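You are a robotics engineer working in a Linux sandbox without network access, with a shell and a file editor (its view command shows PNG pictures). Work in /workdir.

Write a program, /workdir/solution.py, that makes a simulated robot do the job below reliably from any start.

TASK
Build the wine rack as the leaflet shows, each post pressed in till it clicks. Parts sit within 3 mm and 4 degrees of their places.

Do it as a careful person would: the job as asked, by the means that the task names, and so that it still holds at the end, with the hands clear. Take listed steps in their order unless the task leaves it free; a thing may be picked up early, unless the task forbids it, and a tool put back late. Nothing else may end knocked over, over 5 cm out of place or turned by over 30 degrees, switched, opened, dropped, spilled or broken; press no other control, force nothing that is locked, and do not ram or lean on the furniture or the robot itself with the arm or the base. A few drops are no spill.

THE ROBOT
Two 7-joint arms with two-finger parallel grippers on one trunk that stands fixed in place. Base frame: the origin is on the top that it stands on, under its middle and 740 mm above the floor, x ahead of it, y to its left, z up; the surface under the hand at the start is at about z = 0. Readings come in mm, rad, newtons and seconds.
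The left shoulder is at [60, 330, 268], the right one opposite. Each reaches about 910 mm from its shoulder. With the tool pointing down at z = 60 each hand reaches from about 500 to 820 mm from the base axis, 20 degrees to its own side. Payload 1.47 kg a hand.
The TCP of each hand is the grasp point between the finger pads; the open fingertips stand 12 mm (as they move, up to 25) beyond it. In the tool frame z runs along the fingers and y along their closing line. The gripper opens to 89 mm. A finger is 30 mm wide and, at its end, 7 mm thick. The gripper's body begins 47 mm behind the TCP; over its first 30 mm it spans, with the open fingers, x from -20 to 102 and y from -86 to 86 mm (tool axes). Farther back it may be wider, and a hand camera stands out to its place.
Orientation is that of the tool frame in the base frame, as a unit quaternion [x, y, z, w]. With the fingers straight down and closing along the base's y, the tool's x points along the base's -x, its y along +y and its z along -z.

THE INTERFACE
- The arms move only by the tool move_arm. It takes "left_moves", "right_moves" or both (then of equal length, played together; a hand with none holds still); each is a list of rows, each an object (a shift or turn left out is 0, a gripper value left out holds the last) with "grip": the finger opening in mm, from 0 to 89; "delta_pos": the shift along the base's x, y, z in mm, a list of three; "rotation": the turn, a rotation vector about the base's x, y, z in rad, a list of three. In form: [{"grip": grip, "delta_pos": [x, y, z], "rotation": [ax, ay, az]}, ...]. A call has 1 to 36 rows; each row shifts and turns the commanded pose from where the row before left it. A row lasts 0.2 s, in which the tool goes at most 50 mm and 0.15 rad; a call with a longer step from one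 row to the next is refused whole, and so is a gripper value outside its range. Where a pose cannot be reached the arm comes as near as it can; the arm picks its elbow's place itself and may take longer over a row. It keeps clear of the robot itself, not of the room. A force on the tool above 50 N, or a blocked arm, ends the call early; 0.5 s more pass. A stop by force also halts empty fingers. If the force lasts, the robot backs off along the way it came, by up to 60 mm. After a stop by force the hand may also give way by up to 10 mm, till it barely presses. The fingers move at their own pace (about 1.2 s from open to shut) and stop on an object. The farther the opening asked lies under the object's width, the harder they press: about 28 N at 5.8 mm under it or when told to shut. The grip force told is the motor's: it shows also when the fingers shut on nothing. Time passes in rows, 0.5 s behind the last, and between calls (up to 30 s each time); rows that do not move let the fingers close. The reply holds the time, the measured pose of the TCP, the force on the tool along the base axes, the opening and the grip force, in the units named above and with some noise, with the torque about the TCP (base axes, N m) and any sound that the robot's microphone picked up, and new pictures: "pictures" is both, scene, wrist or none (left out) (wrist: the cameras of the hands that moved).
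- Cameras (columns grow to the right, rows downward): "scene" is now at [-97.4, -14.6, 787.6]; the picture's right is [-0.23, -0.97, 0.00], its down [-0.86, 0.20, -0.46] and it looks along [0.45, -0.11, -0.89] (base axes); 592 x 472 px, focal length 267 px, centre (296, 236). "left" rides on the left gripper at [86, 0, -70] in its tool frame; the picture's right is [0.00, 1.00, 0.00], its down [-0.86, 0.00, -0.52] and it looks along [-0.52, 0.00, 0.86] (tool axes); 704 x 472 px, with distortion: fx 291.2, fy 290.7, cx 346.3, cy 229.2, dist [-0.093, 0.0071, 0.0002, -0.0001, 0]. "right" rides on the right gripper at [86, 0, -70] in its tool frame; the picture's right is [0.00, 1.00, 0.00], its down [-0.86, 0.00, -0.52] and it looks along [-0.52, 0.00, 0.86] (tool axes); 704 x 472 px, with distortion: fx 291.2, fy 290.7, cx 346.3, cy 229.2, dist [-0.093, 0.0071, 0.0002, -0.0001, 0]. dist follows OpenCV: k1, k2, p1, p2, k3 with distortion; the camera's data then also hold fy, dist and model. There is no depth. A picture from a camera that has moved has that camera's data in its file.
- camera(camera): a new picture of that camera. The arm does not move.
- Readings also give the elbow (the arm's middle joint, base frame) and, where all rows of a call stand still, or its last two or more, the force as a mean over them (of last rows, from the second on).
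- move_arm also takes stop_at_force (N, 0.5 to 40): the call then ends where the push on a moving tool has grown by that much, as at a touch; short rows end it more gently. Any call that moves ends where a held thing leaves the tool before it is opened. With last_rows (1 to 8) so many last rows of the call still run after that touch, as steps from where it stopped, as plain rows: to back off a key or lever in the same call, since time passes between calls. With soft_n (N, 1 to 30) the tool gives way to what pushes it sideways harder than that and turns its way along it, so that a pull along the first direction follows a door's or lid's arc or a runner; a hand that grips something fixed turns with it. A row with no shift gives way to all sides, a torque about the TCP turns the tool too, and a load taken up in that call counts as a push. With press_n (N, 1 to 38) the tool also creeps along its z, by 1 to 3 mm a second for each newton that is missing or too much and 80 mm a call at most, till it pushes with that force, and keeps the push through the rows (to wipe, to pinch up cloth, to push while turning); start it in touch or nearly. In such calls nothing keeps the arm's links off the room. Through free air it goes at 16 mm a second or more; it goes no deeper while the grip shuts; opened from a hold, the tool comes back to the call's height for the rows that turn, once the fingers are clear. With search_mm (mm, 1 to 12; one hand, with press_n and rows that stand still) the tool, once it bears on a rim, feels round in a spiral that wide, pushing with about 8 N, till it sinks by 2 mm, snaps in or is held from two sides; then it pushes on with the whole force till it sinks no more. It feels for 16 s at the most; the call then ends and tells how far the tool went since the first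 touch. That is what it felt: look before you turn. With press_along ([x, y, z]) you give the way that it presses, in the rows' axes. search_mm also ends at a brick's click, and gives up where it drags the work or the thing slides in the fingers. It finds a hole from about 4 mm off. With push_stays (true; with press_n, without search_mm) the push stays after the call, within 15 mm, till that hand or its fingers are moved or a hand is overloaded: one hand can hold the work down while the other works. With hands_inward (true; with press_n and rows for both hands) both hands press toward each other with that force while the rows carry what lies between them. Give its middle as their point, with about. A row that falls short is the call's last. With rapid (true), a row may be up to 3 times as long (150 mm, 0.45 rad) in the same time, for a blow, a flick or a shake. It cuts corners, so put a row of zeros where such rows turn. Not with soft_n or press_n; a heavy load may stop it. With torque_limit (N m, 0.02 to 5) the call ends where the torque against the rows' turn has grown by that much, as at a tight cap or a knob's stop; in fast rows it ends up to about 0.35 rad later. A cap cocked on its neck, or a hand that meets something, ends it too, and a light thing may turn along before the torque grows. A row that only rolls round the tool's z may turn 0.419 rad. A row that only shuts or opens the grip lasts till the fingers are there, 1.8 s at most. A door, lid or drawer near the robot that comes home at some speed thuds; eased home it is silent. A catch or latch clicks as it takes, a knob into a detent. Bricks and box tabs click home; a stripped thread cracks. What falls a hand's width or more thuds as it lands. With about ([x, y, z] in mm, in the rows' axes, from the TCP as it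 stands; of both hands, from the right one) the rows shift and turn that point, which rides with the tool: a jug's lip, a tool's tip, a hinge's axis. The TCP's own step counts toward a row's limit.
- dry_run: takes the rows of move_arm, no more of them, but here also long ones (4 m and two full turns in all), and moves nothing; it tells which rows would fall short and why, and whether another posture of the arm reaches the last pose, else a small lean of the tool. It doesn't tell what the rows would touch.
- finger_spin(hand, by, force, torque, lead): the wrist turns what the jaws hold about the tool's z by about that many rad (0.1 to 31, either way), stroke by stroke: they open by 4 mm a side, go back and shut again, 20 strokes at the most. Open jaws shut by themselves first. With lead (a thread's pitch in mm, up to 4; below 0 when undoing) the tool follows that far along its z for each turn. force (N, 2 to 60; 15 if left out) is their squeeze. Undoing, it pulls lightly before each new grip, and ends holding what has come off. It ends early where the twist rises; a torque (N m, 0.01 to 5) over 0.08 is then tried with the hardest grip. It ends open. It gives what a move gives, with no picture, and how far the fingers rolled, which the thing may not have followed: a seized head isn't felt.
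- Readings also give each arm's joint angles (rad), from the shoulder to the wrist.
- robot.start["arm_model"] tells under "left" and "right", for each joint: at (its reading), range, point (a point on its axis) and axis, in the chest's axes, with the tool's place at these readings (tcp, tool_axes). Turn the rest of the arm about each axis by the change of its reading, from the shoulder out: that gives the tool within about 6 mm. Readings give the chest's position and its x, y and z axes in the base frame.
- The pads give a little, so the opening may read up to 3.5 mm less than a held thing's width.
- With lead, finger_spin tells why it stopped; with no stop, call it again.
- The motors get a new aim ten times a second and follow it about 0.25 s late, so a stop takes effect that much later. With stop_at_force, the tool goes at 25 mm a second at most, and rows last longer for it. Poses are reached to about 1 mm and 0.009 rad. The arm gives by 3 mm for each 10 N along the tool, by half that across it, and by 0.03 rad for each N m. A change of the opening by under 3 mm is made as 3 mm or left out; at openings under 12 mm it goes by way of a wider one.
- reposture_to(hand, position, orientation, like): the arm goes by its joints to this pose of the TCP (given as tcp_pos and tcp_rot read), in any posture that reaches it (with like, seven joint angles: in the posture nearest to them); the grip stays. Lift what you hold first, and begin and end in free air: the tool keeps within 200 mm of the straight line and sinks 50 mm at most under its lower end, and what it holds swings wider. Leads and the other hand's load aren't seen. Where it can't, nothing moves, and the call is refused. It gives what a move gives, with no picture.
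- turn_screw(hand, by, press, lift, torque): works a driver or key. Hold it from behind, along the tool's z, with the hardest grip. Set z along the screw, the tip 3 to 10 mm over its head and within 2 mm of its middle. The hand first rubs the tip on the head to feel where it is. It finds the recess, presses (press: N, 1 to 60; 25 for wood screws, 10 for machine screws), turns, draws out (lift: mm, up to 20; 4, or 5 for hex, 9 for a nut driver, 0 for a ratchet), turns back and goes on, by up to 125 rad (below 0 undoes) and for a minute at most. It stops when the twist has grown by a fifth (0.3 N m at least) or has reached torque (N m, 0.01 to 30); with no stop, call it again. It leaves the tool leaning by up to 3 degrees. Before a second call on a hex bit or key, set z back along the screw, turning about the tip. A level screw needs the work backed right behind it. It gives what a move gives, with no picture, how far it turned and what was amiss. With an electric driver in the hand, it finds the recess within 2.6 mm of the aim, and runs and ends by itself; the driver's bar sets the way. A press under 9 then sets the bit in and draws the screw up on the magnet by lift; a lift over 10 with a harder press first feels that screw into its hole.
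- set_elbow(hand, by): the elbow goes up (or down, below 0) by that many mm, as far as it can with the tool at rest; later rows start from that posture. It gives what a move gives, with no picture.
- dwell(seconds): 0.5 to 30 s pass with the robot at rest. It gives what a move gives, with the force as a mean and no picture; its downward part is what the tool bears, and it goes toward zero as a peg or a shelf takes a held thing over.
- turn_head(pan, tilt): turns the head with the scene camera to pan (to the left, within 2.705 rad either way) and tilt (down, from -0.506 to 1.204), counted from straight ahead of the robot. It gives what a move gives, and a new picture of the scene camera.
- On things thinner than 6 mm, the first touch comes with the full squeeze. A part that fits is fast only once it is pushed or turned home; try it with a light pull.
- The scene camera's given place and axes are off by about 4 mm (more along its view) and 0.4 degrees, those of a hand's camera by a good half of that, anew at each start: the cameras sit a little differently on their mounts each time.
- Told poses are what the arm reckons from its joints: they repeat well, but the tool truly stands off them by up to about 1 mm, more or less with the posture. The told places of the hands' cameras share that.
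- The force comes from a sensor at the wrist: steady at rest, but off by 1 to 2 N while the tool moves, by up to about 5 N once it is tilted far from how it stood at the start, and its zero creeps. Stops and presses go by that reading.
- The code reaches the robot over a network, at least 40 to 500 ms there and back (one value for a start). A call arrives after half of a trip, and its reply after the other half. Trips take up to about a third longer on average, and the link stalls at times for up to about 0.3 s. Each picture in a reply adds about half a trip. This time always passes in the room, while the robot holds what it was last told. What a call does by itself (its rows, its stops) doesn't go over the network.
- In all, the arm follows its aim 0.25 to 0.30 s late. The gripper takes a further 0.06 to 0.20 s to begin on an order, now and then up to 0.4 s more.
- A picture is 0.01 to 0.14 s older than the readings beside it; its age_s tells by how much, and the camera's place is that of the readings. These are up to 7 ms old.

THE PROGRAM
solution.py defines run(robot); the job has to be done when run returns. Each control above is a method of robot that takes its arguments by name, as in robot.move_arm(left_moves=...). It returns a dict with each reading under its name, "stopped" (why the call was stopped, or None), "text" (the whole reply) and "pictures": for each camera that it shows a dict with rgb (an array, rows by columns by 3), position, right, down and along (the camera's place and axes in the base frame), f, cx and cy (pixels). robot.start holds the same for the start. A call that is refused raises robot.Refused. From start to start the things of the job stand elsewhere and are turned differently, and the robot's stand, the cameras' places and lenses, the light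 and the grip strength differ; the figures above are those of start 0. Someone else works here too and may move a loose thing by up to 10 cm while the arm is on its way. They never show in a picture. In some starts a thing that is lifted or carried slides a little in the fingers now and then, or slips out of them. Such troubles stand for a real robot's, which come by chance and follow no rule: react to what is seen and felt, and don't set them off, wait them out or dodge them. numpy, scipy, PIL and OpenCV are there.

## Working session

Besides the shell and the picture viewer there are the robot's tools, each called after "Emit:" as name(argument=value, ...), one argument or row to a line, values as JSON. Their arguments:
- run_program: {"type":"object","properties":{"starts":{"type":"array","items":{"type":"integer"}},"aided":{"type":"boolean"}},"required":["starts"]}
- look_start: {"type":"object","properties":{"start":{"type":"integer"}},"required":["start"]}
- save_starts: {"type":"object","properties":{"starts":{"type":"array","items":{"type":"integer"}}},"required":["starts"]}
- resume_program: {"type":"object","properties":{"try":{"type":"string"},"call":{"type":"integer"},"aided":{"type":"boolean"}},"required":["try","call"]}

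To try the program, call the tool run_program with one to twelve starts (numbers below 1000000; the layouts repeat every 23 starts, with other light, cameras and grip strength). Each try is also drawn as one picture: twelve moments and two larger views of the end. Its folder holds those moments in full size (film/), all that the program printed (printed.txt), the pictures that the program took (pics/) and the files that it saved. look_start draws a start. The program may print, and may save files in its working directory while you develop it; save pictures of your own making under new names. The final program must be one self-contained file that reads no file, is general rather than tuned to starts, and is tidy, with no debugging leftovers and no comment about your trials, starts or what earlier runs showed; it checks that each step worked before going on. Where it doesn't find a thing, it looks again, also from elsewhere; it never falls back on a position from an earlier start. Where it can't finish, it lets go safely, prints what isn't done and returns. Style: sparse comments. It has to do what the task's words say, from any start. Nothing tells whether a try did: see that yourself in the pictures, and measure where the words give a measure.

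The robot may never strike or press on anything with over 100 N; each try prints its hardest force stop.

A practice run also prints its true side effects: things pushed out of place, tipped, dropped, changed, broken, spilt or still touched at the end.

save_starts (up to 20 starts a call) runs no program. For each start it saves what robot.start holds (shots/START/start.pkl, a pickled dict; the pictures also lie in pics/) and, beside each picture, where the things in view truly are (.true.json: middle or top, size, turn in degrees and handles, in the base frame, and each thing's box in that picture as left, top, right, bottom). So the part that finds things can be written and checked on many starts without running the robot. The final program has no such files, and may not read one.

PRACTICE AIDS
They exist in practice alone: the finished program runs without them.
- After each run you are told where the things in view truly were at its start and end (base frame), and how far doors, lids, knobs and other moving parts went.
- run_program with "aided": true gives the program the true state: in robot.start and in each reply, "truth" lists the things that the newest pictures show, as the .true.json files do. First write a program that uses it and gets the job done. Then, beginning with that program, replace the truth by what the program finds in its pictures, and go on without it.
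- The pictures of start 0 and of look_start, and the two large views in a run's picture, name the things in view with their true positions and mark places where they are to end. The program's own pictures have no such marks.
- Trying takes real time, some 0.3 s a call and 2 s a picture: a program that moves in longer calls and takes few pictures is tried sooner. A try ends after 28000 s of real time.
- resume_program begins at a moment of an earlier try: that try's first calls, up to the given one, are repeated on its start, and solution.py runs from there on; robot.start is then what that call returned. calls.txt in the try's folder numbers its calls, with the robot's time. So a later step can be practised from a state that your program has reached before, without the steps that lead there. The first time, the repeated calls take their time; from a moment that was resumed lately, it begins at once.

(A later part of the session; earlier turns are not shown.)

```bash
cd /workdir && cat src/c_vision.py src/c_search.py
```

```text
from b_shapes import *  # DEV


# ---------------------------------------------------------------- pictures

COLOURS = {"table": [(-0.65, 0, 0), (0.15, 0, 0)],
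           "cream": [(-0.2, 0.07, 0.09), (0.45, 0.05, 0.05)],
           "base": [(-0.65, 0.37, 0.45), (-0.05, 0.32, 0.44)],
           "pine": [(-0.7, 0.23, 0.36), (0, 0.2, 0.36), (0.4, 0.07, 0.21)],
           "ochre": [(-0.6, 0.27, 0.48), (0.1, 0.24, 0.45)],
           "walnut": [(-1.7, 0.31, 0.22), (-0.6, 0.43, 0.37)],
           "black": [(-1.6, 0.14, 0.15), (-1.9, 0.03, 0.02), (-1.0, 0.05, 0.04)],
           "red": [(-1.3, 0.8, -0.06), (-0.5, 1.0, -0.13)]}
UNSEEN, OTHER = -2, -1
LABEL = {name: number for number, name in enumerate(COLOURS)}


def tones(rgb, white):
    """Log brightness, red over green and green over blue, relative to the table's colour."""
    return np.log(rgb / white + 0.04) @ np.array([[1 / 3, 1, 0], [1 / 3, -1, 1], [1 / 3, 0, -1]])


def colour_labels(rgb, white):
    tone = tones(rgb.reshape(-1, 3), white)
    misses = []
    for name, corners in COLOURS.items():
        spread = np.array([0.3, 0.12, 0.07] if name == "red" else [0.2, 0.035, 0.05])
        samples = np.concatenate([np.linspace(a, b, 4) for a, b in zip(corners, corners[1:])]) / spread
        scaled = tone / spread
        misses.append(((samples ** 2).sum(1) - 2 * scaled @ samples.T).min(1) + (scaled ** 2).sum(1))
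    return np.where(np.min(misses, 0) < 9, np.argmin(misses, 0), OTHER).astype(np.int8).reshape(rgb.shape[:-1])


def lattice(xs, ys, zs):
    return np.stack(np.meshgrid(xs, ys, zs, indexing="ij"), -1).reshape(-1, 3).astype(float)


TABLE_SPOTS = lattice(np.arange(0, 700, 16), np.arange(-480, 480, 16), [0])


def first_hits(eye, points, solids):
    """At what share of the way from the eye to each point a solid is met; 1 if none is."""
    if not len(solids) or not len(points):
        return np.ones(len(points))
    middle = points.mean(0)
    ray, radius = middle - eye, np.linalg.norm(points - middle, axis=1).max()
    t = np.clip((solids[:, 0] - eye) @ ray / (ray @ ray), 0, 1)
    off = np.linalg.norm(solids[:, 0] - eye - t[:, None] * ray, axis=1)
    solids = solids[off < radius + np.linalg.norm(solids[:, 4], axis=1)]
    axes, half = solids[:, 1:4], solids[:, None, 4]
    origin = np.einsum("kij,kj->ki", axes, eye - solids[:, 0])[:, None]
    way = (points - eye) @ np.swapaxes(axes, 1, 2)
    way[np.abs(way) < 1e-9] = 1e-9
    a, b = (-half - origin) / way, (half - origin) / way
    enter, leave = np.minimum(a, b).max(-1), np.maximum(a, b).min(-1)
    rod = solids[:, 5, 0] > 0
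    o, w = origin[rod, :, :2], way[rod, :, :2]
    ww, ow = (w * w).sum(-1), (o * w).sum(-1)
    root = np.sqrt(np.maximum(ow ** 2 - ww * ((o * o).sum(-1) - half[rod, :, 0] ** 2), 0))
    enter[rod], leave[rod] = np.maximum(enter[rod], (-ow - root) / ww), np.minimum(leave[rod], (-ow + root) / ww)
    return np.where((enter < leave) & (leave > 0), enter, 1).min(0, initial=1)


class Lens:
    """What is learnt about one hand camera: where it sits on the tool and how far off that is told."""

    def __init__(self):
        self.mount, self.count, self.error, self.white = np.eye(4), 0, np.eye(4), None

    def note(self, mount):
        self.count += 1
        self.mount = blend(self.mount, mount, 1 / self.count)


class View:
    def __init__(self, picture, lens, tool, opening):
        axes = np.array([picture["right"], picture["down"], picture["along"]]).T
        self.told = frame(picture["position"], Rotation.from_matrix(axes).as_matrix())
        self.lens = lens
        lens.note(inverse(tool) @ self.told)
        self.tool = self.told @ inverse(lens.mount)
        self.focal = np.array([picture["f"], picture.get("fy", picture["f"])])
        self.centre = np.array([picture["cx"], picture["cy"]])
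        self.dist = np.array(picture.get("dist", np.zeros(5)), float)
        self.image = cv2.GaussianBlur(np.asarray(picture["rgb"], np.float32), (0, 0), 0.7)
        self.size = np.array(self.image.shape[1::-1])
        self.fingers = placed(self.tool, gripper_solids(opening)[:11])
        self.blockers = np.zeros((0, 6, 3))

    @property
    def pose(self):
        return self.told @ self.lens.error

    def pixels(self, local):
        depth = np.maximum(local[..., 2], 1.0)
        x, y = np.clip(local[..., 0] / depth, -2, 2), np.clip(local[..., 1] / depth, -2, 2)
        k1, k2, p1, p2, k3 = self.dist
        r2 = x * x + y * y
        scale = 1 + r2 * (k1 + r2 * (k2 + r2 * k3))
        return np.stack([x * scale + 2 * p1 * x * y + p2 * (r2 + 2 * x * x),
                         y * scale + p1 * (r2 + 2 * y * y) + 2 * p2 * x * y], -1) * self.focal + self.centre

    def project(self, points):
        return self.pixels(apply(inverse(self.pose), points))

    def inside(self, pixels, margin=4):
        return ((pixels > margin) & (pixels < self.size - 1 - margin)).all(-1)

    def sees(self, points, solids=()):
        seen = self.inside(self.project(points))
        blockers = np.concatenate([grown(self.fingers, 1.0), self.blockers, *solids])
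        seen[seen] = first_hits(self.pose[:3, 3], points[seen], blockers) >= 1
        return seen

    def sample(self, pixels):
        grid = pixels.astype(np.float32)
        return cv2.remap(self.image, grid[..., 0], grid[..., 1], cv2.INTER_LINEAR, borderMode=cv2.BORDER_REPLICATE)

    def colours_at(self, points):
        return self.sample(self.project(points)[None])[0] if len(points) else np.zeros((0, 3))

    def table_colours(self):
        return self.colours_at(TABLE_SPOTS[self.sees(TABLE_SPOTS)])

    def white(self):
        """The table's colour at this picture's exposure."""
        tone = tones(self.table_colours(), self.lens.white)
        level = tone[(np.abs(tone[:, 1:]) < 0.025).all(1) & (tone[:, 0] > -0.7), 0]
        return self.lens.white * (np.exp(np.percentile(level, 60)) - 0.04 if len(level) > 15 else 1)

    def labels(self):
        return colour_labels(self.image[::2, ::2], self.white)

    def labels_at(self, points, solids, table):
        """The colour shown at each point, leaving out what the solids hide and what lies beside the table."""
        eye, cell = self.pose[:3, 3], 4
        grid = lattice(*(np.arange(cell / 2, size, cell) for size in self.size), [0])[:, None, :2]
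        flat = cv2.undistortPoints((grid - self.centre) / self.focal, np.eye(3), self.dist)[:, 0]
        rays = unit(np.c_[flat, np.ones(len(flat))]) @ self.pose[:3, :3].T
        solids = np.concatenate([self.fingers, self.blockers, solids])
        depth = np.concatenate([2000 * first_hits(eye, eye + 2000 * some, solids) for some in np.array_split(rays, 24)])
        ground = eye + rays * eye[2] / np.maximum(-rays[:, 2:], 1e-6)
        beside = ((ground[:, :2] < table[0]) | (ground[:, :2] > table[1])).any(1)
        shape = (-1, len(np.arange(cell / 2, self.size[1], cell)))
        depth = cv2.erode(depth.reshape(shape), np.ones((3, 3)))
        local = apply(inverse(self.pose), points)
        pixels = self.pixels(local)
        seen = np.flatnonzero(self.inside(pixels))
        u, v = pixels[seen].T
        coarse = (u / cell).astype(int), (v / cell).astype(int)
        shown = self.labels[(v / 2 + 0.5).astype(int), (u / 2 + 0.5).astype(int)]
        masked = (np.linalg.norm(local[seen], axis=1) > depth[coarse]) | beside.reshape(shape)[coarse] & (shown != LABEL["red"])
        labels = np.full(len(points), UNSEEN, np.int8)
        labels[seen] = np.where(masked, UNSEEN, shown)
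        return labels


# ---------------------------------------------------------------- fitting shapes to edges

def outline(view, shape, pose, others):
    """Points (part frame) of the edges that this view should show, with tangents and weights."""
    eye = apply(inverse(pose), view.pose[:3, 3])
    points, tangents, face_a, face_b, weights = np.moveaxis(shape.edges, 1, 0)
    sight = unit(eye - points)
    facing = np.stack([(face_a * sight).sum(1), (face_b * sight).sum(1)])
    blurred = (np.abs(facing.min(0) - 0.06) < 0.06) & (np.linalg.norm(eye - points, axis=1) > 120)
    keep = (facing.max(0) > 0.1) & ~blurred
    points, tangents, weights = [points[keep]], [tangents[keep]], [weights[keep, 0]]
    toward = (eye - shape.sides[:, :3]) * [1, 1, 0]
    ratio = shape.sides[:, 3:4] / np.maximum(np.linalg.norm(toward, axis=1, keepdims=True), 1e-6)
    keep = ratio[:, 0] < 0.5
    sides, toward, ratio = shape.sides[keep], unit(toward[keep]), ratio[keep]
    for s in SIGNS:
        points.append(sides[:, :3] + sides[:, 3:4] * (ratio * toward + s * np.sqrt(1 - ratio ** 2) * np.cross(EZ, toward)))
        tangents.append(np.tile(EZ, (len(sides), 1)))
        weights.append(sides[:, 4])
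    points, tangents, weights = np.concatenate(points), np.concatenate(tangents), np.concatenate(weights)
    own = placed(pose, grown(shape.solids, -0.9))
    seen = view.sees(apply(pose, points), [own, others])
    return points[seen], tangents[seen], weights[seen]


class Matches:
    """The picture's edges nearest to a shape's outline, searched across the outline."""

    def __init__(self, view, shape, pose, others, reach_mm, least_px=2.0):
        self.view = view
        self.points, tangents, self.weights = outline(view, shape, pose, others)
        self.expected = self.weights.copy()
        self.pixels = self.normals = np.zeros((0, 2))
        if not len(self.points):
            return
        to_camera = inverse(view.pose) @ pose
        local = apply(to_camera, self.points)
        pixels = view.pixels(local)
        along = unit(view.pixels(apply(to_camera, self.points + 0.2 * tangents)) - pixels)
        self.normals = along[:, ::-1] * [1, -1]
        reach = np.clip(reach_mm * view.focal[0] / np.linalg.norm(local, axis=1), least_px, 30)[:, None]
        steps = np.arange(-np.ceil(reach.max()) - 2, np.ceil(reach.max()) + 2.1, 0.5)
        across = pixels[:, None] + steps[:, None] * self.normals[:, None]
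        profile = sum(view.sample(across + k * along[:, None]) for k in (-1.2, 0, 1.2)) / 3
        change, steps = profile[:, 4:] - profile[:, :-4], steps[2:-2]
        level = cv2.blur(profile.mean(-1), (9, 1))[:, 2:-2] + 30
        slope = np.sqrt((change ** 2).mean(-1) + 3 * change.var(-1))
        strength = slope / level
        peak = np.zeros(slope.shape, bool)
        peak[:, 1:-1] = (slope[:, 1:-1] >= slope[:, 2:]) & (slope[:, 1:-1] > slope[:, :-2])
        score = peak * (np.abs(steps) <= reach) * np.minimum(strength, 0.25) * np.exp(-0.7 * (steps / reach) ** 2)
        rows, best = np.arange(len(score)), np.clip(score.argmax(1), 1, len(steps) - 2)
        a, b, c = slope[rows, best - 1], slope[rows, best], slope[rows, best + 1]
        offset = steps[best] + 0.25 * np.clip((a - c) / np.minimum(a - 2 * b + c, -1e-6), -1, 1)
        self.pixels = pixels + offset[:, None] * self.normals
        self.weights = self.weights * (score[rows, best] > 0) * np.clip((strength[rows, best] - 0.025) / 0.06, 0, 1)

    def linearise(self, pose):
        """Misfits (px) and their slopes for a twist of the part (base axes, about its middle) and of the lens."""
        camera = self.view.pose
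        world = apply(pose, self.points)
        local = apply(inverse(camera), world)
        pixels = self.view.pixels(local)
        misfit = ((pixels - self.pixels) * self.normals).sum(1)
        slope = np.stack([((self.view.pixels(local + 0.1 * e) - pixels) * self.normals).sum(1) * 10 for e in np.eye(3)], 1)
        in_base = slope @ camera[:3, :3].T
        return misfit, np.hstack([in_base, np.cross(world - pose[:3, 3], in_base)]), -np.hstack([slope, np.cross(local, slope)])

    def trust(self, misfit, scale):
        return self.weights / (1 + (misfit / scale) ** 2) ** 2


def twisted(pose, twist):
    turned = Rotation.from_rotvec(twist[3:]) * Rotation.from_matrix(pose[:3, :3])
    return frame(pose[:3, 3] + twist[:3], turned.as_matrix())


def stiffness(shift, spin, axes=np.eye(3)):
    """Prior on a twist: standard deviations (mm, rad) along the given axes."""
    sigma = np.concatenate([np.broadcast_to(shift, 3), np.broadcast_to(spin, 3)])
    basis = np.kron(np.eye(2), axes)
    return basis @ np.diag(sigma ** -2.0) @ basis.T


ON_TABLE = stiffness([20, 20, 0.02], [2e-4, 2e-4, 0.3])
NO_SOLIDS = np.zeros((0, 6, 3))


class Part:
    """A thing of the job. `prior` tells which ways it is free to have moved, `catches` whether posts click into it."""

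    def __init__(self, kind, pose, prior=ON_TABLE):
        self.kind, self.shape, self.pose, self.prior = kind, SHAPES[kind], pose, prior
        self.first_seen, self.catches = pose[:3, 3], None

    @property
    def solids(self):
        return placed(self.pose, self.shape.solids)

    @property
    def position(self):
        return self.pose[:3, 3]


class Fit:
    """A shape's pose refined against some views; `support` is the share of its outline that they show."""

    def __init__(self, shape, pose, views, others=NO_SOLIDS, prior=ON_TABLE, reach=(6.0, 3.0, 1.0)):
        self.pose, self.prior = pose, prior
        for reach_mm in reach:
            matches = [Matches(view, shape, self.pose, others, reach_mm) for view in views]
            matches = [m for m in matches if len(m.points)]
            for scale in (0.8 + reach_mm, 0.8 + reach_mm / 2, 0.7 + reach_mm / 4):
                self.information = prior.copy()
                pull = prior @ np.concatenate(step_between(pose, self.pose))
                for match in matches:
                    misfit, slope, _ = match.linearise(self.pose)
                    weighted = slope.T * match.trust(misfit, scale)
                    self.information += weighted @ slope
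                    pull += weighted @ misfit
                self.pose = twisted(self.pose, -np.linalg.solve(self.information, pull))
        self.seen = sum(match.expected.sum() for match in matches)
        found = sum(match.trust(match.linearise(self.pose)[0], 1.8).sum() for match in matches)
        self.support = found / max(self.seen, 1.0)


def calibrate(parts, views, solids_besides):
    """Refines the parts' poses and the hand cameras' errors together."""
    lenses = list({id(view.lens): view.lens for view in views}.values())
    starts = [part.pose for part in parts]
    priors = [part.prior for part in parts] + [stiffness(3.0, 0.006)] * len(lenses)
    size = 6 * (len(parts) + len(lenses))
    for reach_mm in (7.0, 5.0, 3.0, 2.0, 1.0):
        matches = [(i, Matches(view, part.shape, part.pose, others, reach_mm))
                   for i, (part, others) in enumerate(zip(parts, map(solids_besides, parts))) for view in views]
        for scale in (0.8 + reach_mm, 0.8 + reach_mm / 2, 0.6 + reach_mm / 4):
            information, pull = np.zeros((size, size)), np.zeros(size)
            offsets = [step_between(start, part.pose) for start, part in zip(starts, parts)]
            offsets += [step_between(np.eye(4), lens.error) for lens in lenses]
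            for i, (prior, offset) in enumerate(zip(priors, offsets)):
                information[6 * i:6 * i + 6, 6 * i:6 * i + 6] = prior
                pull[6 * i:6 * i + 6] = prior @ np.concatenate(offset)
            for i, match in matches:
                if len(match.points):
                    misfit, of_part, of_lens = match.linearise(parts[i].pose)
                    j = len(parts) + lenses.index(match.view.lens)
                    index = np.r_[6 * i:6 * i + 6, 6 * j:6 * j + 6]
                    slope = np.hstack([of_part, of_lens])
                    weighted = slope.T * match.trust(misfit, scale)
                    information[np.ix_(index, index)] += weighted @ slope
                    pull[index] += weighted @ misfit
            step = -np.linalg.solve(information, pull).reshape(-1, 6)
            for part, twist in zip(parts, step):
                part.pose = twisted(part.pose, twist)
            for lens, twist in zip(lenses, step[len(parts):]):
                lens.error = lens.error @ twisted(np.eye(4), twist)


def tint(shape, pose, views, others):
    """The share of the shape's visible faces that show its colour."""
    points, normals = apply(pose, shape.skin[:, 0] - 2 * shape.skin[:, 1]), shape.skin[:, 1] @ pose[:3, :3].T
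    own, labels = placed(pose, grown(shape.solids, -1)), [np.zeros(0, np.int8)]
    for view in views:
        seen = (unit(view.pose[:3, 3] - points) * normals).sum(1) > 0.4
        seen[seen] = view.sees(points[seen] + 3 * normals[seen], [own, others])
        labels.append(colour_labels(view.colours_at(points[seen]), view.white))
    labels = np.concatenate(labels)
    return ((labels == LABEL[shape.colour]).sum() + 0.5) / (len(labels) + 1)
from c_vision import *  # DEV


# ---------------------------------------------------------------- searching by colour

ANYWHERE = np.array([[-3000.0, -3000.0], [3000.0, 3000.0]])
RAILS = ("neck rail", "bottle rail")


class Cloud:
    """The colours that some views show at the cells of a block of space."""

    CELL = 5.0

    def __init__(self, views, low, high, solids=NO_SOLIDS, table=ANYWHERE):
        axes = [np.arange(a, b + 1, self.CELL) for a, b in zip(low, high)]
        self.low, self.shape, self.points = np.array(low, float), [len(axis) for axis in axes], lattice(*axes)
        self.labels = np.array([view.labels_at(self.points, solids, table) for view in views])
        self.seen = (self.labels != UNSEEN).sum(0)

    def votes(self, colour):
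        return (self.labels == LABEL[colour]).sum(0)

    def evidence(self, colour):
        share = (self.votes(colour) - self.votes("table")) / np.maximum(self.seen, 2)
        return ndimage.gaussian_filter(np.maximum(share, 0).reshape(self.shape), 0.7, mode="nearest")

    def erase(self, colour, pose, half):
        within = (np.abs(apply(inverse(pose), self.points)) < half).all(1)
        self.labels[within & (self.labels == LABEL[colour])] = OTHER

    def best_place(self, colour, core, halo, attitudes, heights, random):
        """The pose that has most of the colour at its core points and least at its halo points."""
        field = np.pad(self.evidence(colour), 1)
        offsets = np.concatenate([core, halo])
        weights = np.r_[np.full(len(core), 1 / len(core)), np.full(len(halo), -0.5 / max(len(halo), 1))]

        def scores(centres, rots, order):
            cells = (centres[:, None] + offsets @ np.swapaxes(rots, -1, -2) - self.low) / self.CELL + 1
            return ndimage.map_coordinates(field, np.moveaxis(cells, -1, 0), order=order, prefilter=False) @ weights

        z = self.points[:, 2]
        seeds = self.points[(field[1:-1, 1:-1, 1:-1].ravel() > 0.25) & (z >= heights[0]) & (z <= heights[1])]
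        if not len(seeds):
            return None, 0.0
        seeds = random.permutation(seeds)[:int(6e6 / len(attitudes) / len(offsets))]
        table = np.array([scores(seeds, rot, 0) for rot in attitudes])
        attitude, seed = np.unravel_index(table.argmax(), table.shape)
        pose, level = frame(seeds[seed], attitudes[attitude]), np.allclose(attitudes[:, 2, 2], 1)
        for size in (1, 1, 0.6, 0.4, 0.25):
            twists = size * random.normal(size=(300, 6)) * ([7, 7, 0, 0, 0, 0.05] if level else [6, 6, 4, 0.07, 0.07, 0.07])
            found = scores(pose[:3, 3] + twists[:, :3], rotvec(twists[:, 3:]) @ pose[:3, :3], 1)
            pose = twisted(pose, twists[np.argsort(-found)[:12]].mean(0))
        return pose, found.max()


def attitudes(yaws, tilts=(0,)):
    """Rotations of the x axis to so many headings at each of these tilts (degrees)."""
    return Rotation.from_euler("ZY", [(yaw * 360 / yaws, tilt) for tilt in tilts for yaw in range(yaws)
                                      if tilt or yaw < yaws / 2], degrees=True).as_matrix()


def footprint(length, width):
    """Points inside a flat rectangle and points round it."""
    xs, ys = np.linspace(-1, 1, 11) * (length / 2 - 5), np.linspace(-1, 1, 1 + int(width / 30)) * max(width / 2 - 11, 0)
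    sides = lattice(xs[1::2], np.array(SIGNS) * (width / 2 + 9), [0])
    return lattice(xs, ys, [0]), np.concatenate([sides, lattice(np.array(SIGNS) * (length / 2 + 8), ys, [0])])


def resting_poses(kind, axis):
    """How a part whose length runs along the x axis of `axis` may rest on the table or in a holder."""
    flat = frame(axis[:3, 3] * [1, 1, 0], rotvec(EZ * heading(axis)))
    if kind == "base":
        return [flat @ frame(18 * EZ)]
    if kind == "holder":
        return [flat @ turn(EZ, a) @ frame([0, -28, 9]) for a in (0, np.pi)]
    if kind == "post" and abs(axis[2, 0]) > 0.7:
        return [frame(flat[:3, 3] + 51 * EZ)]
    if kind == "post":
        return [flat @ frame(11 * EZ) @ turn(EY, s * np.pi / 2) for s in SIGNS]
    height, off = (16, 7) if kind == "top bar" else (18, 0)
    return ([flat @ frame(height * EZ) @ turn(EX, a) for a in (0, np.pi)]
            + [flat @ frame(11 * EZ) @ turn(EX, s * np.pi / 2) @ frame(-off * EZ) for s in SIGNS])


def leaning_poses(kind, axis):
    if kind == "post":
        return [axis @ turn(EY, s * np.pi / 2) for s in SIGNS]
    return [axis @ turn(EX, k * np.pi / 4) @ frame(-7 * EZ * (kind == "top bar")) for k in range(8)]


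LOOSE = stiffness(12, 0.25)
NEARLY_FLAT = stiffness([20, 20, 3], [0.01, 0.01, 0.3])
WIDE_REACH = (9.0, 5.0, 3.0, 1.5)


def best_views(views, pose, solids, count=5):
    spots = apply(pose, np.vstack([np.eye(3), -np.eye(3)]) * [50, 12, 20])
    worth = [view.sees(spots, [solids]).mean() / np.linalg.norm(view.pose[:3, 3] - pose[:3, 3]) for view in views]
    return [views[i] for i in np.argsort(worth)[::-1][:count] if worth[i] > 0]


def locate(kind, cloud, random, leaning=False):
    """Takes the likeliest patch for this kind of part out of the cloud, as a frame with x along its length."""
    shape = SHAPES[kind]
    length, width = (POST_BODY, WIDTH) if kind == "post" else 2 * shape.half[:2]
    if kind == "post":
        turns, heights = attitudes(24, (0, 20, 40, 65, 90)), (5, 300)
    elif leaning and width < 30:
        turns, heights = attitudes(60, (0, 6, 13, 22, 35)), (5, 300)
    else:
        turns, heights = attitudes(72), (10, 25) if kind == "top bar" else (15, 15)
    axis, score = cloud.best_place(shape.colour, *footprint(length, width), turns, heights, random)
    if score < 0.15:
        return None
    cloud.erase(shape.colour, axis, [length / 2 + 8, width / 2 + 5, 22])
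    return axis


def credit(shape, fit, views, solids):
    """How well the views bear out a fit, by its edges and by its colour."""
    return min(fit.support, 1.5 * tint(shape, fit.pose, views, solids))


def fit_sliding(shape, pose, views, solids, prior):
    """A fit that is also tried some way along the part's length, where few edges tell its place."""
    first = Fit(shape, pose, views, solids, prior, WIDE_REACH)
    along = first.pose[:3, shape.half.argmax()]
    return max([first] + [Fit(shape, shifted(first.pose, way * along), views, solids, prior) for way in (-18, -9, 9, 18)],
               key=lambda fit: fit.support - 0.02 * (fit is not first))


def identify(kind, axis, views, solids, leaning=False):
    """The best fit among the ways that such a part can lie along this axis, and its credit."""
    shape, views = SHAPES[kind], best_views(views, axis, solids)
    trials = [(pose, NEARLY_FLAT if kind == "top bar" else ON_TABLE) for pose in resting_poses(kind, axis)]
    if leaning and kind != "base":
        trials += [(pose, LOOSE) for pose in leaning_poses(kind, axis)]

    def merit(fit):
        return fit.support - 0.03 * (fit.prior is LOOSE) - 0.03 * max(sunk(shape, fit.pose, solids) - 3, 0)

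    fits = [Fit(shape, pose, views, solids, prior, WIDE_REACH) for pose, prior in trials]
    first = np.array([f.support for f in fits])  # DEV
    fits = [fit_sliding(shape, fit.pose, views, solids, fit.prior) for fit in sorted(fits, key=merit)[-3:]]
    best = max(fits, key=merit)
    report("   identify", kind, show(axis), show(best.pose), first, np.array([f.support for f in fits]), len(views), tint(shape, best.pose, views, solids))  # DEV
    return best, credit(shape, best, views, solids)


def find_table(ground):
    """The table's corners (low, high) from a cloud of the plane z = 0."""
    grey = (ground.votes("table") > ground.seen / 3).reshape(ground.shape[:2])
    patches, _ = ndimage.label(ndimage.binary_opening(grey, iterations=2))
    sizes = np.bincount(patches.ravel())
    grey = (patches > 0) & (sizes[patches] > 0.05 * sizes[1:].max())
    spans = [np.flatnonzero(grey.sum(1 - axis) > 25)[[0, -1]] for axis in (0, 1)]
    return ground.low[:2] + ground.CELL * np.array(spans).T


def find_leaflet(ground, table, random):
    """The rough pose of the leaflet's board, which leans back from its foot, or None."""
    ground.labels[:, ground.points[:, 0] > table[1, 0] - 10] = OTHER
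    across = np.linspace(-205, 205, 15)
    core = np.concatenate([lattice([0, 8], across, [0]), lattice([40, 80], [-205, 205], [0])])
    halo = np.concatenate([lattice([-14], across, [0]), lattice([0, 40, 80], [-225, 225], [0])])
    turns = Rotation.from_rotvec(np.outer(np.linspace(-0.8, 0.8, 33), EZ)).as_matrix()
    foot, score = ground.best_place("cream", core, halo, turns, (0, 0), random)
    report("   leaflet", show(foot), score)  # DEV
    return foot @ frame(-7 * EX) @ turn(EY, 0.5) if score > 0.15 else None


def leaflet_solids(pose, views=(), screens=NO_SOLIDS):
    """The space that the leaflet takes up, with a margin that is slim if the views show its edges well."""
    if pose is None:
        return NO_SOLIDS
    fit = Fit(LEAFLET, pose, views, screens, stiffness([20, 20, 0.1], [0.002, 0.02, 0.1]), WIDE_REACH)
    report("   leaflet", show(fit.pose), fit.support)  # DEV
    pose, margin = (fit.pose, [2, 8, 0]) if fit.support > 0.55 else (pose, [8, 14, 0])
    return placed(pose, grown(LEAFLET.solids, margin))
```

```bash
cd /workdir && cat src/d_kin.py src/e_arm.py src/f_rig.py
```

```text
from a_geom import *  # DEV


# ---------------------------------------------------------------- arm kinematics

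def dot(a, b):
    return (a * b).sum(-1)


def spin_matrices(axis, angle):
    K = np.cross(axis[..., None, :], -np.eye(3))
    s, c = np.sin(angle)[..., None, None], np.cos(angle)[..., None, None]
    return np.eye(3) + s * K + (1 - c) * (K @ K)


def angle_about(axis, a, b):
    return np.arctan2(dot(axis, np.cross(a, b)), dot(a, b) - dot(axis, a) * dot(axis, b))


def angles_for_dot(axis, a, b, value):
    """Both angles by which `a` turns about `axis` to have that dot product with `b`."""
    along = dot(axis, a) * dot(axis, b)
    cos, sin = dot(a, b) - along, dot(np.cross(axis, a), b)
    ratio = (value - along) / np.maximum(np.hypot(cos, sin), 1e-9)
    spread = np.arccos(np.where(np.abs(ratio) <= 1, ratio, np.nan))
    return np.arctan2(sin, cos) + np.stack([spread, -spread])


class Kinematics:
    """One arm, restated with all joints at zero. Joints 1-3 meet, and so do 5 and 6."""

    def __init__(self, model, chest):
        self.points = apply(chest, model["point"])
        self.axes = unit(np.array(model["axis"]) @ chest[:3, :3].T)
        self.tool = chest @ frame(model["tcp"], Rotation.from_matrix(np.array(model["tool_axes"]).T).as_matrix())
        self.low, self.high = np.array(model["range"]).T
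        links = self.links(-np.array(model["at"]))
        self.points = np.array([apply(links[i], self.points[i]) for i in range(7)])
        self.axes = np.array([links[i, :3, :3] @ self.axes[i] for i in range(7)])
        self.tool = links[6] @ self.tool
        self.shoulder = self.points[1]

    def links(self, q):
        joint = np.zeros(np.shape(q) + (4, 4))
        joint[..., :3, :3] = spin_matrices(self.axes, np.asarray(q))
        joint[..., :3, 3] = self.points - times(joint[..., :3, :3], self.points)
        joint[..., 3, 3] = 1
        for i in range(1, 7):
            joint[..., i, :, :] = joint[..., i - 1, :, :] @ joint[..., i, :, :]
        return joint

    def forward(self, q):
        return self.links(q)[..., 6, :, :] @ self.tool

    def jacobian(self, q):
        links = self.links(q)
        pose = links[..., 6, :, :] @ self.tool
        axes = times(links[..., :3, :3], self.axes)
        points = times(links[..., :3, :3], self.points) + links[..., :3, 3]
        linear = np.cross(axes, pose[..., None, :3, 3] - points) / 300
        return pose, np.swapaxes(np.concatenate([linear, axes], -1), -1, -2)

    def slack(self, q):
        return np.minimum(q - self.low, self.high - q).min(-1)

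    def postures(self, T, count=72):
        """The postures that reach T, sampled along the last joint."""
        a, p, S = self.axes, self.points, self.shoulder
        q7 = np.linspace(self.low[6], self.high[6], count)
        G = T @ inverse(self.tool)
        undo = spin_matrices(a[6], -q7)
        R6 = G[:3, :3] @ undo
        reach = apply(G, times(undo, p[4] - p[6]) + p[6]) - S
        upper, fore = S - p[3], p[4] - p[3]
        q4 = angles_for_dot(a[3], fore, upper, (dot(fore, fore) + dot(upper, upper) - dot(reach, reach)) / 2)
        R4 = spin_matrices(a[3], q4)
        bent, line = unit(times(R4, fore) - upper), unit(reach)
        normal = unit(np.cross(bent, line))
        onto = spin_matrices(normal, angle_about(normal, bent, line))
        swivel = angles_for_dot(line, times(onto @ R4, a[4]), times(R6, a[5]), dot(a[4], a[5]))
        R3 = spin_matrices(line, swivel) @ onto
        aim = times(R3, a[2])
        q2 = angles_for_dot(a[1], a[2], a[0], dot(aim, a[0]))
        R2 = spin_matrices(a[1], q2)
        q1 = angle_about(a[0], times(R2, a[2]), aim)
        rest = np.swapaxes(spin_matrices(a[0], q1) @ R2, -1, -2) @ R3
        q3 = angle_about(a[2], a[1], times(rest, a[1]))
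        rest = np.swapaxes(R3 @ R4, -1, -2) @ R6
        q5 = angle_about(a[4], a[5], times(rest, a[5]))
        q6 = -angle_about(a[5], a[4], times(np.swapaxes(rest, -1, -2), a[4]))
        q = np.stack(np.broadcast_arrays(q1, q2, q3, q4, q5, q6, q7), -1).reshape(-1, 7)
        q = q[np.isfinite(q).all(1)]
        q = self.low + (q - self.low) % (2 * np.pi)
        return q[self.slack(q) >= 0]

    def follow(self, q, poses):
        """The postures that least joint motion passes through along these poses; NaN once it falls short."""
        q, path = np.array(q, float), []
        for T in poses:
            for last in (False, False, False, True):
                pose, J = self.jacobian(q)
                spin = 0.5 * np.cross(np.swapaxes(pose[..., :3, :3], -1, -2), T[:3, :3].T).sum(-2)
                error = np.concatenate([(T[:3, 3] - pose[..., :3, 3]) / 300, spin], -1)
                if last:
                    break
                Jt = np.swapaxes(J, -1, -2)
                q = q + (Jt @ np.linalg.solve(J @ Jt + 1e-3 * np.eye(6), error[..., None]))[..., 0]
            path.append(np.where(np.abs(error).max(-1, keepdims=True) < 0.004, q, np.nan))
        return np.stack(path, -2)
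from c_search import *  # DEV
from d_kin import *  # DEV


# ---------------------------------------------------------------- one arm

ALONG_Y = rotvec(EX * np.pi / 2)
POLE = np.array([box([0, 0, 45], [52, 52, 47], round_=True), span((-45, 58), (-28, 28), (0, 175)),
                 span((-35, 35), (-28, 28), (0, 700)), span((-150, 35), (-70, 70), (690, 860))])
LIMBS = [(0, span((-50, 50), (-92, 92), (-112, 0))), (0, box([0, 0, 0], [55, 55, 92], ALONG_Y, True)),
         (1, span((-48, 48), (-88, 88), (0, 140))), (1, box([0, 0, 190], [46, 46, 55], round_=True)),
         (2, span((-44, 55), (-85, 85), (215, 315))), (2, box([52, 0, 293], [50, 50, 100], ALONG_Y, True)),
         (3, span((-68, 30), (-90, 90), (285, 400))), (3, box([-25, 0, 455], [46, 46, 60], round_=True)),
         (4, span((-63, 8), (-72, 72), (515, 675))), (5, span((-142, 10), (-55, 55), (593, 680)))]
JOINT_SWEEP = np.array([600, 650, 450, 550, 280, 300, 120])
REST = np.array([-0.8, -0.12, 0, 1.7, 0, 1.6])


def lineage(node):
    return [node[0]] + (lineage(node[1]) if node[1] else [])


class Arm:
    """An arm's state, its solids and its ways through free air."""

    def __init__(self, name, start):
        self.name, self.side = name, 1 if name == "left" else -1
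        chest = frame(start["chest position"], np.array(start["chest axes"]).T)
        self.kin = Kinematics(start["arm_model"][name], chest)
        at_shoulder = frame(self.kin.shoulder)
        self.limbs = [(joint, placed(at_shoulder, solid[None])) for joint, solid in LIMBS]
        self.column = placed(at_shoulder, np.array([box([0, 0, -190], [65, 65, 80], round_=True),
                                                    span((-110, 0), (-30, 30), (-270, -200))]))
        self.lens = Lens()
        self.held, self.grasp, self.in_hand = None, None, np.eye(4)
        self.read(start)
        self.aim, self.landings = self.pose, 1
        self.shunned = np.zeros((0, 7))

    def read(self, reply):
        self.pose = frame(reply[self.name + "_tcp_pos"], Rotation.from_quat(reply[self.name + "_tcp_rot"]).as_matrix())
        self.q = np.array(reply[self.name + "_joint angles"], float)
        self.force = np.array(reply[self.name + "_force"], float)
        self.opening = max(float(reply[self.name + "_gripper_width"]), 0.0)
        if self.held:
            self.held.pose = self.pose @ self.in_hand

    def take(self, part, grasp, in_hand=None):
        self.held, self.grasp, self.in_hand = part, grasp, inverse(grasp.pose) if in_hand is None else in_hand
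        part.pose = self.pose @ self.in_hand

    def landed(self, goal):
        """Keeps track of the commanded pose, round which the tool lands with a little scatter."""
        shift, spin = gap_between(self.pose, goal)
        self.landings = self.landings + 1 if shift < 2 and spin < 0.02 else 1
        self.aim = twisted(goal, np.concatenate(step_between(goal, self.pose)) / min(self.landings, 6))

    def give(self, force):
        """The twist by which the arm yields to a force on the tool."""
        J = self.kin.jacobian(self.q)[1]
        return 0.115 * J @ J[:3].T @ force / np.repeat([1, 300], 3) + np.r_[0.26 * force, 0, 0, 0]

    def shun(self, posture):
        self.shunned = np.vstack([self.shunned, posture])

    def rest(self):
        return np.append(REST, self.q[6].clip(-2.5, 2.5))

    def is_parked(self):
        return gap_between(self.pose, self.kin.forward(self.rest()))[0] < 30

    def hand(self, opening=None):
        """The gripper's solids in the tool frame, with those of what it holds first."""
        load = placed(self.in_hand, self.held.shape.solids) if self.held else NO_SOLIDS
        return np.concatenate([load, gripper_solids(self.opening if opening is None else opening)])

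    def solids_at(self, postures, hand):
        links = self.kin.links(postures)
        limbs = np.concatenate([placed(links[:, joint], solid) for joint, solid in self.limbs], 1)
        return limbs, placed(links[:, 6] @ self.kin.tool, hand)

    def solids(self, posture=None, hand=None):
        limbs, hand = self.solids_at((self.q if posture is None else posture)[None], self.hand() if hand is None else hand)
        return np.concatenate([self.column, limbs[0], hand[0]])

    def own_room(self, limbs, hand, cap=30.0):
        far = np.concatenate([limbs[:, 8:], hand], 1)
        return np.min([clearance(far, self.column, cap + 9) - 9, clearance(far, limbs[:, :4], cap + 9) - 9,
                       clearance(hand[:, :-1], limbs[:, 4:9], cap) + 10], 0)

    def room(self, postures, hand, groups, cap=30.0):
        """Each posture's gaps to each group of obstacles and to the arm itself."""
        limbs, hand = self.solids_at(postures, hand)
        movers = np.concatenate([limbs[:, 2:], hand], 1)
        return np.stack([clearance(movers, group, cap) for group in groups] + [self.own_room(limbs, hand, cap)], 1)

    def berth(self, parked=False):
        """The space round this arm that the other one has to keep out of."""
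        solids = self.solids(self.rest(), NO_SOLIDS) if parked else self.solids()
        return np.concatenate([grown(solids[:2], 8), grown(solids[[2, 4]], [20, 60, 25]), grown(solids[5:10], 25), grown(solids[10:], 8)])

    def awkwardness(self, postures):
        """Low for postures with the elbow up, the wrist unfolded and every joint far from its ends."""
        elbow = self.kin.links(postures)[..., 3, :, :] @ np.append(self.kin.points[3], 1)
        return (6 * np.maximum(0.45 - self.kin.slack(postures), 0) + np.maximum(500 - elbow[..., 2], 0) / 150
                + 2 * np.maximum(0.35 - postures[..., 5], 0) + 4 * np.maximum(0.75 - postures[..., 3], 0)
                + 0.25 * np.abs(postures[..., [2, 4]]).sum(-1))

    def stance(self, poses, hand, obstacles, near=None):
        """The best posture at the first pose from which the arm can follow the others, and its cost."""
        postures = self.kin.postures(poses[-1])
        postures = postures[self.kin.slack(postures) > 0.12]
        if not len(postures):
            return None, np.inf
        travel = np.abs(postures - (self.q if near is None else near))
        cost = self.awkwardness(postures) + 0.25 * travel.max(1) + 0.05 * travel.sum(1)
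        order = np.argsort(cost)
        for batch in (order[:12], order[12:200:4]):
            if not len(batch):
                break
            paths = self.kin.follow(postures[batch], poses[::-1])
            good = (self.kin.slack(np.nan_to_num(paths, nan=9.0)) > 0.12).all(1)
            paths, batch = paths[good], batch[good]
            if not len(batch):
                continue
            ends = paths[:, [0, -1]].reshape(-1, 7)
            limbs, at_hand = self.solids_at(ends, hand)
            room = np.minimum(clearance(limbs[:, 2:], obstacles, 40), self.own_room(limbs, at_hand, 40)).reshape(-1, 2).min(1)
            agility = np.linalg.svd(self.kin.jacobian(paths)[1], compute_uv=False).min((1, 2))
            total = (cost[batch] + self.awkwardness(paths[:, -1]) - self.awkwardness(paths[:, 0]) / 2
                     + 30 * np.maximum(0.18 - agility, 0)
                     + np.where(room > 6, (40 - room) / 20, np.inf)
                     + 3 * (np.abs(paths[:, -1, None] - self.shunned).max(-1) < 0.4).sum(1))
            if np.isfinite(total.min()):
                return paths[total.argmin(), -1], total.min()
        return None, np.inf

    def route(self, goal, groups, random, direct=True):
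        """Postures joined by straight lines in joint space that lead to the goal through free air."""
        hand, ends = self.hand(), np.array([self.q, goal])
        tight = np.minimum(self.room(ends, hand, groups) - 3, 18)

        def advance(a, b):
            """How far the line from a toward b is free."""
            line = np.linspace(a, b, 2 + int(np.abs(b - a) @ JOINT_SWEEP / 25))
            away = np.abs(line[:, None] - ends) @ JOINT_SWEEP
            need = np.minimum((tight + 0.03 * np.maximum(away[..., None] - 60, 0)).min(1), 18)
            for k in range(1, len(line), 16):
                blocked = (self.room(line[k:k + 16], hand, groups, 20) < need[k:k + 16]).any(1)
                if blocked.any():
                    return line[max(k + blocked.argmax() - 2, 0)]
            return b

        def grow(tree, toward):
            parent = min(tree, key=lambda node: np.abs(node[0] - toward) @ JOINT_SWEEP)
            reached = advance(parent[0], toward)
            if reached is toward or np.abs(reached - parent[0]) @ JOINT_SWEEP > 70:
                tree.append((reached, parent))
                return reached
            return None

        if direct and advance(self.q, goal) is goal:
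            return [goal]
        trees = [[(end, None)] for end in ends]
        for attempt, via in enumerate(self.detours(ends, random, direct)):
            reached = grow(trees[attempt % 2], via) if np.isfinite(via).all() else None
            if reached is not None and grow(trees[1 - attempt % 2], reached) is reached:
                path = lineage(trees[0][-1])[::-1] + lineage(trees[1][-1])[1:]
                way, at = [], 0
                while at < len(path) - 1:
                    at = next(k for k in range(len(path) - 1, at, -1) if k == at + 1
                              or (at or k < len(path) - 1) and advance(path[at], path[k]) is path[k])
                    way.append(path[at])
                return way
        return None

    def detours(self, ends, random, plain):
        """Postures to try on the way, for each end in turn: first straight above it, then ever wilder ones."""
        poses = self.kin.forward(ends)
        ceiling = max(poses[:, 2, 3].max() + 60, 450)
        for lift in (80, 160, 260) if plain else ():
            for end, pose in zip(ends, poses):
                heights = np.linspace(0, min(lift, ceiling - pose[2, 3]), 8)
                via = self.kin.follow(end, [shifted(pose, height * EZ) for height in heights])[-1]
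                yield via.clip(self.kin.low + 0.08, self.kin.high - 0.08)
        for attempt in range(900):
            via = np.average(ends, 0, random.random(2) + 1e-6) + (0.08 + attempt / 600) * random.normal(size=7)
            via = via.clip(self.kin.low + 0.15, self.kin.high - 0.15)
            if self.kin.forward(via)[2, 3] < ceiling + attempt / 5:
                yield via

    def stride(self, goal):
        """The farthest posture toward the goal that the robot will go to along the straight joint line."""
        for share in (1, 0.5, 0.33, 0.2, 0.1):
            line = np.linspace(self.q, self.q + share * (goal - self.q), 13)
            points = self.kin.forward(line)[:, :3, 3]
            off = np.linalg.norm(points - np.linspace(points[0], points[-1], 13), axis=1).max()
            if off < 130 and points[:, 2].min() > points[[0, -1], 2].min() - 30 and np.abs(line[-1] - self.q).max() < 2.6:
                break
        return line[-1]


from e_arm import *  # DEV


# ---------------------------------------------------------------- the robot and what it knows of the table

class Setback(Exception):
    """A step did not go as planned."""


FLOOR = 45.0
UNSURVEYED = np.array([span((530, 1200), (-900, 900), (0, 420)), slab_below(150)[0]])


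class Rig:
    def __init__(self, robot):
        self.robot = robot
        self.arms = [Arm(name, robot.start) for name in HANDS]
        self.parts, self.scenery = [], UNSURVEYED
        self.random = np.random.default_rng(0)
        self.sounds, self.lost, self.clues = [], [], []
        self.rack_in_doubt = self.fell_short = False

    def lose(self, part):
        if part in self.parts:
            self.parts.remove(part)
            self.lost.append(part)
            self.clues.append(part.position)

    def other(self, arm):
        return self.arms[arm is self.arms[0]]

    def busy_arm(self):
        return next((arm for arm in self.arms if arm.held), None)

    def solids(self, without=()):
        """The solids of all parts that no hand holds."""
        skip = [*without, *(arm.held for arm in self.arms)]
        return np.concatenate([NO_SOLIDS] + [part.solids for part in self.parts if part not in skip])

    def obstacles(self, arm, without=(), parked=False):
        return np.concatenate([self.solids(without), self.scenery, POLE, slab_below(0), self.other(arm).berth(parked)])

    def call(self, control, **arguments):
        reply = getattr(self.robot, control)(**arguments)
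        trace(control, arguments, reply)  # DEV
        self.text = [l for l in reply["text"].split("\n") if not l.startswith(("left_", "right_", "chest", "head", "clock", "left joints", "right joints"))]  # DEV
        self.listen(reply)
        self.fell_short = "out of reach" in reply["text"]
        for arm in self.arms:
            arm.read(reply)
            if reply["stopped"] or self.fell_short or "press_n" in arguments:
                arm.aim, arm.landings = arm.pose, 1
        for arm in self.arms:
            if arm.held and arm.opening < 14:
                part, arm.held, self.rack_in_doubt = arm.held, None, True
                self.lose(part)
                raise Setback(f"the {part.kind} slipped out of the {arm.name} hand")
        if reply["stopped"] and (control == "reposture_to" or "blocked" in reply["stopped"]):
            self.rack_in_doubt = True
            raise Setback("an arm met something on its way")
        return reply

    def listen(self, reply):
        self.sounds += [line[6:].strip() for line in reply["text"].splitlines() if line.startswith("heard:")]

    def rows(self, arm, rows, **options):
        return self.call("move_arm", **{arm.name + "_moves": rows}, **options)

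    def move(self, arm, goal, pace=40.0, **options):
        """A straight move of the tool at `pace` mm a row; tells whether a touch stopped it."""
        shift, spin = step_between(arm.aim, goal)
        count = min(math.ceil(max(np.linalg.norm(shift) / pace, np.linalg.norm(spin) / 0.12, 1)), 36)
        arm.aim = goal
        reply = self.rows(arm, [{"delta_pos": (shift / count).tolist(), "rotation": (spin / count).tolist()}] * count, **options)
        if not reply["stopped"] and not self.fell_short and np.linalg.norm(arm.force) < 7:
            arm.landed(goal)
        return bool(reply["stopped"])

    def reach(self, arm, goal, pace=25.0, within=1.0):
        """A straight move through free air that has to arrive."""
        for _ in range(4):
            if self.move(arm, goal, pace) or self.fell_short:
                arm.shun(arm.q)
                raise Setback(f"the {arm.name} arm was held up")
            shift, spin = gap_between(arm.pose, goal)
            if shift < within and spin < within / 80:
                return
        if gap_between(arm.pose, goal)[0] > within + 2:
            raise Setback(f"the {arm.name} arm fell short")

    def grip(self, arm, opening):
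        self.rows(arm, [{"grip": float(opening)}])

    def swing(self, arm, via):
        """Follows one straight line in joint space; tells whether the robot kept to it."""
        while True:
            step = arm.stride(via)
            pose = arm.kin.forward(step)
            try:
                self.call("reposture_to", hand=arm.name, position=pose[:3, 3].tolist(), like=step.tolist(),
                          orientation=Rotation.from_matrix(pose[:3, :3]).as_quat().tolist())
            except self.robot.Refused as refusal:
                report("   REFUSED", show(pose), step, arm.q, refusal)  # DEV
                return False
            arm.landings = 2
            arm.landed(pose)
            if np.abs(arm.q - step).max() > 0.3:
                return False
            if np.allclose(step, via):
                return True

    def travel(self, arm, posture):
        """Takes the arm by its joints to the posture, around everything that is known."""
        groups = [np.concatenate([self.solids(), self.scenery, POLE, slab_below(0)]), self.other(arm).berth(), slab_below(FLOOR)]
        for attempt in range(6):
            way = arm.route(posture, groups, self.random, direct=attempt in (0, 1))
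            if way is None:
                break
            if all(self.swing(arm, via) for via in way):
                return
            if gap_between(arm.pose, arm.kin.forward(posture))[0] < 5 and np.abs(arm.q - posture).max() < 0.6:
                return
        arm.shun(posture)
        raise Setback(f"the {arm.name} arm found no free way")

    def go_to(self, arm, poses):
        """Travels to the handiest of these tool poses; tells whether any was in reach."""
        obstacles, hand = self.obstacles(arm), arm.hand()
        poses = np.array(poses)
        poses = poses[clearance(placed(poses, hand), obstacles) > 15]
        stances = [arm.stance([pose], hand, obstacles) for pose in poses]
        posture, cost = min(stances, key=lambda stance: stance[1], default=(None, np.inf))
        if posture is not None:
            self.travel(arm, posture)
        return posture is not None

    def park(self, arm):
        if not arm.is_parked():
            self.travel(arm, arm.rest())

    def look(self, arm):
        reply = self.robot.camera(camera=arm.name)
        self.listen(reply)
        picture = reply["pictures"][arm.name]
        view = View(picture, arm.lens, arm.pose, arm.opening)
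        view.blockers = np.concatenate([arm.solids()[:11], self.other(arm).solids(), POLE])
        keep_picture(self, arm, picture, view)  # DEV
        return view
```

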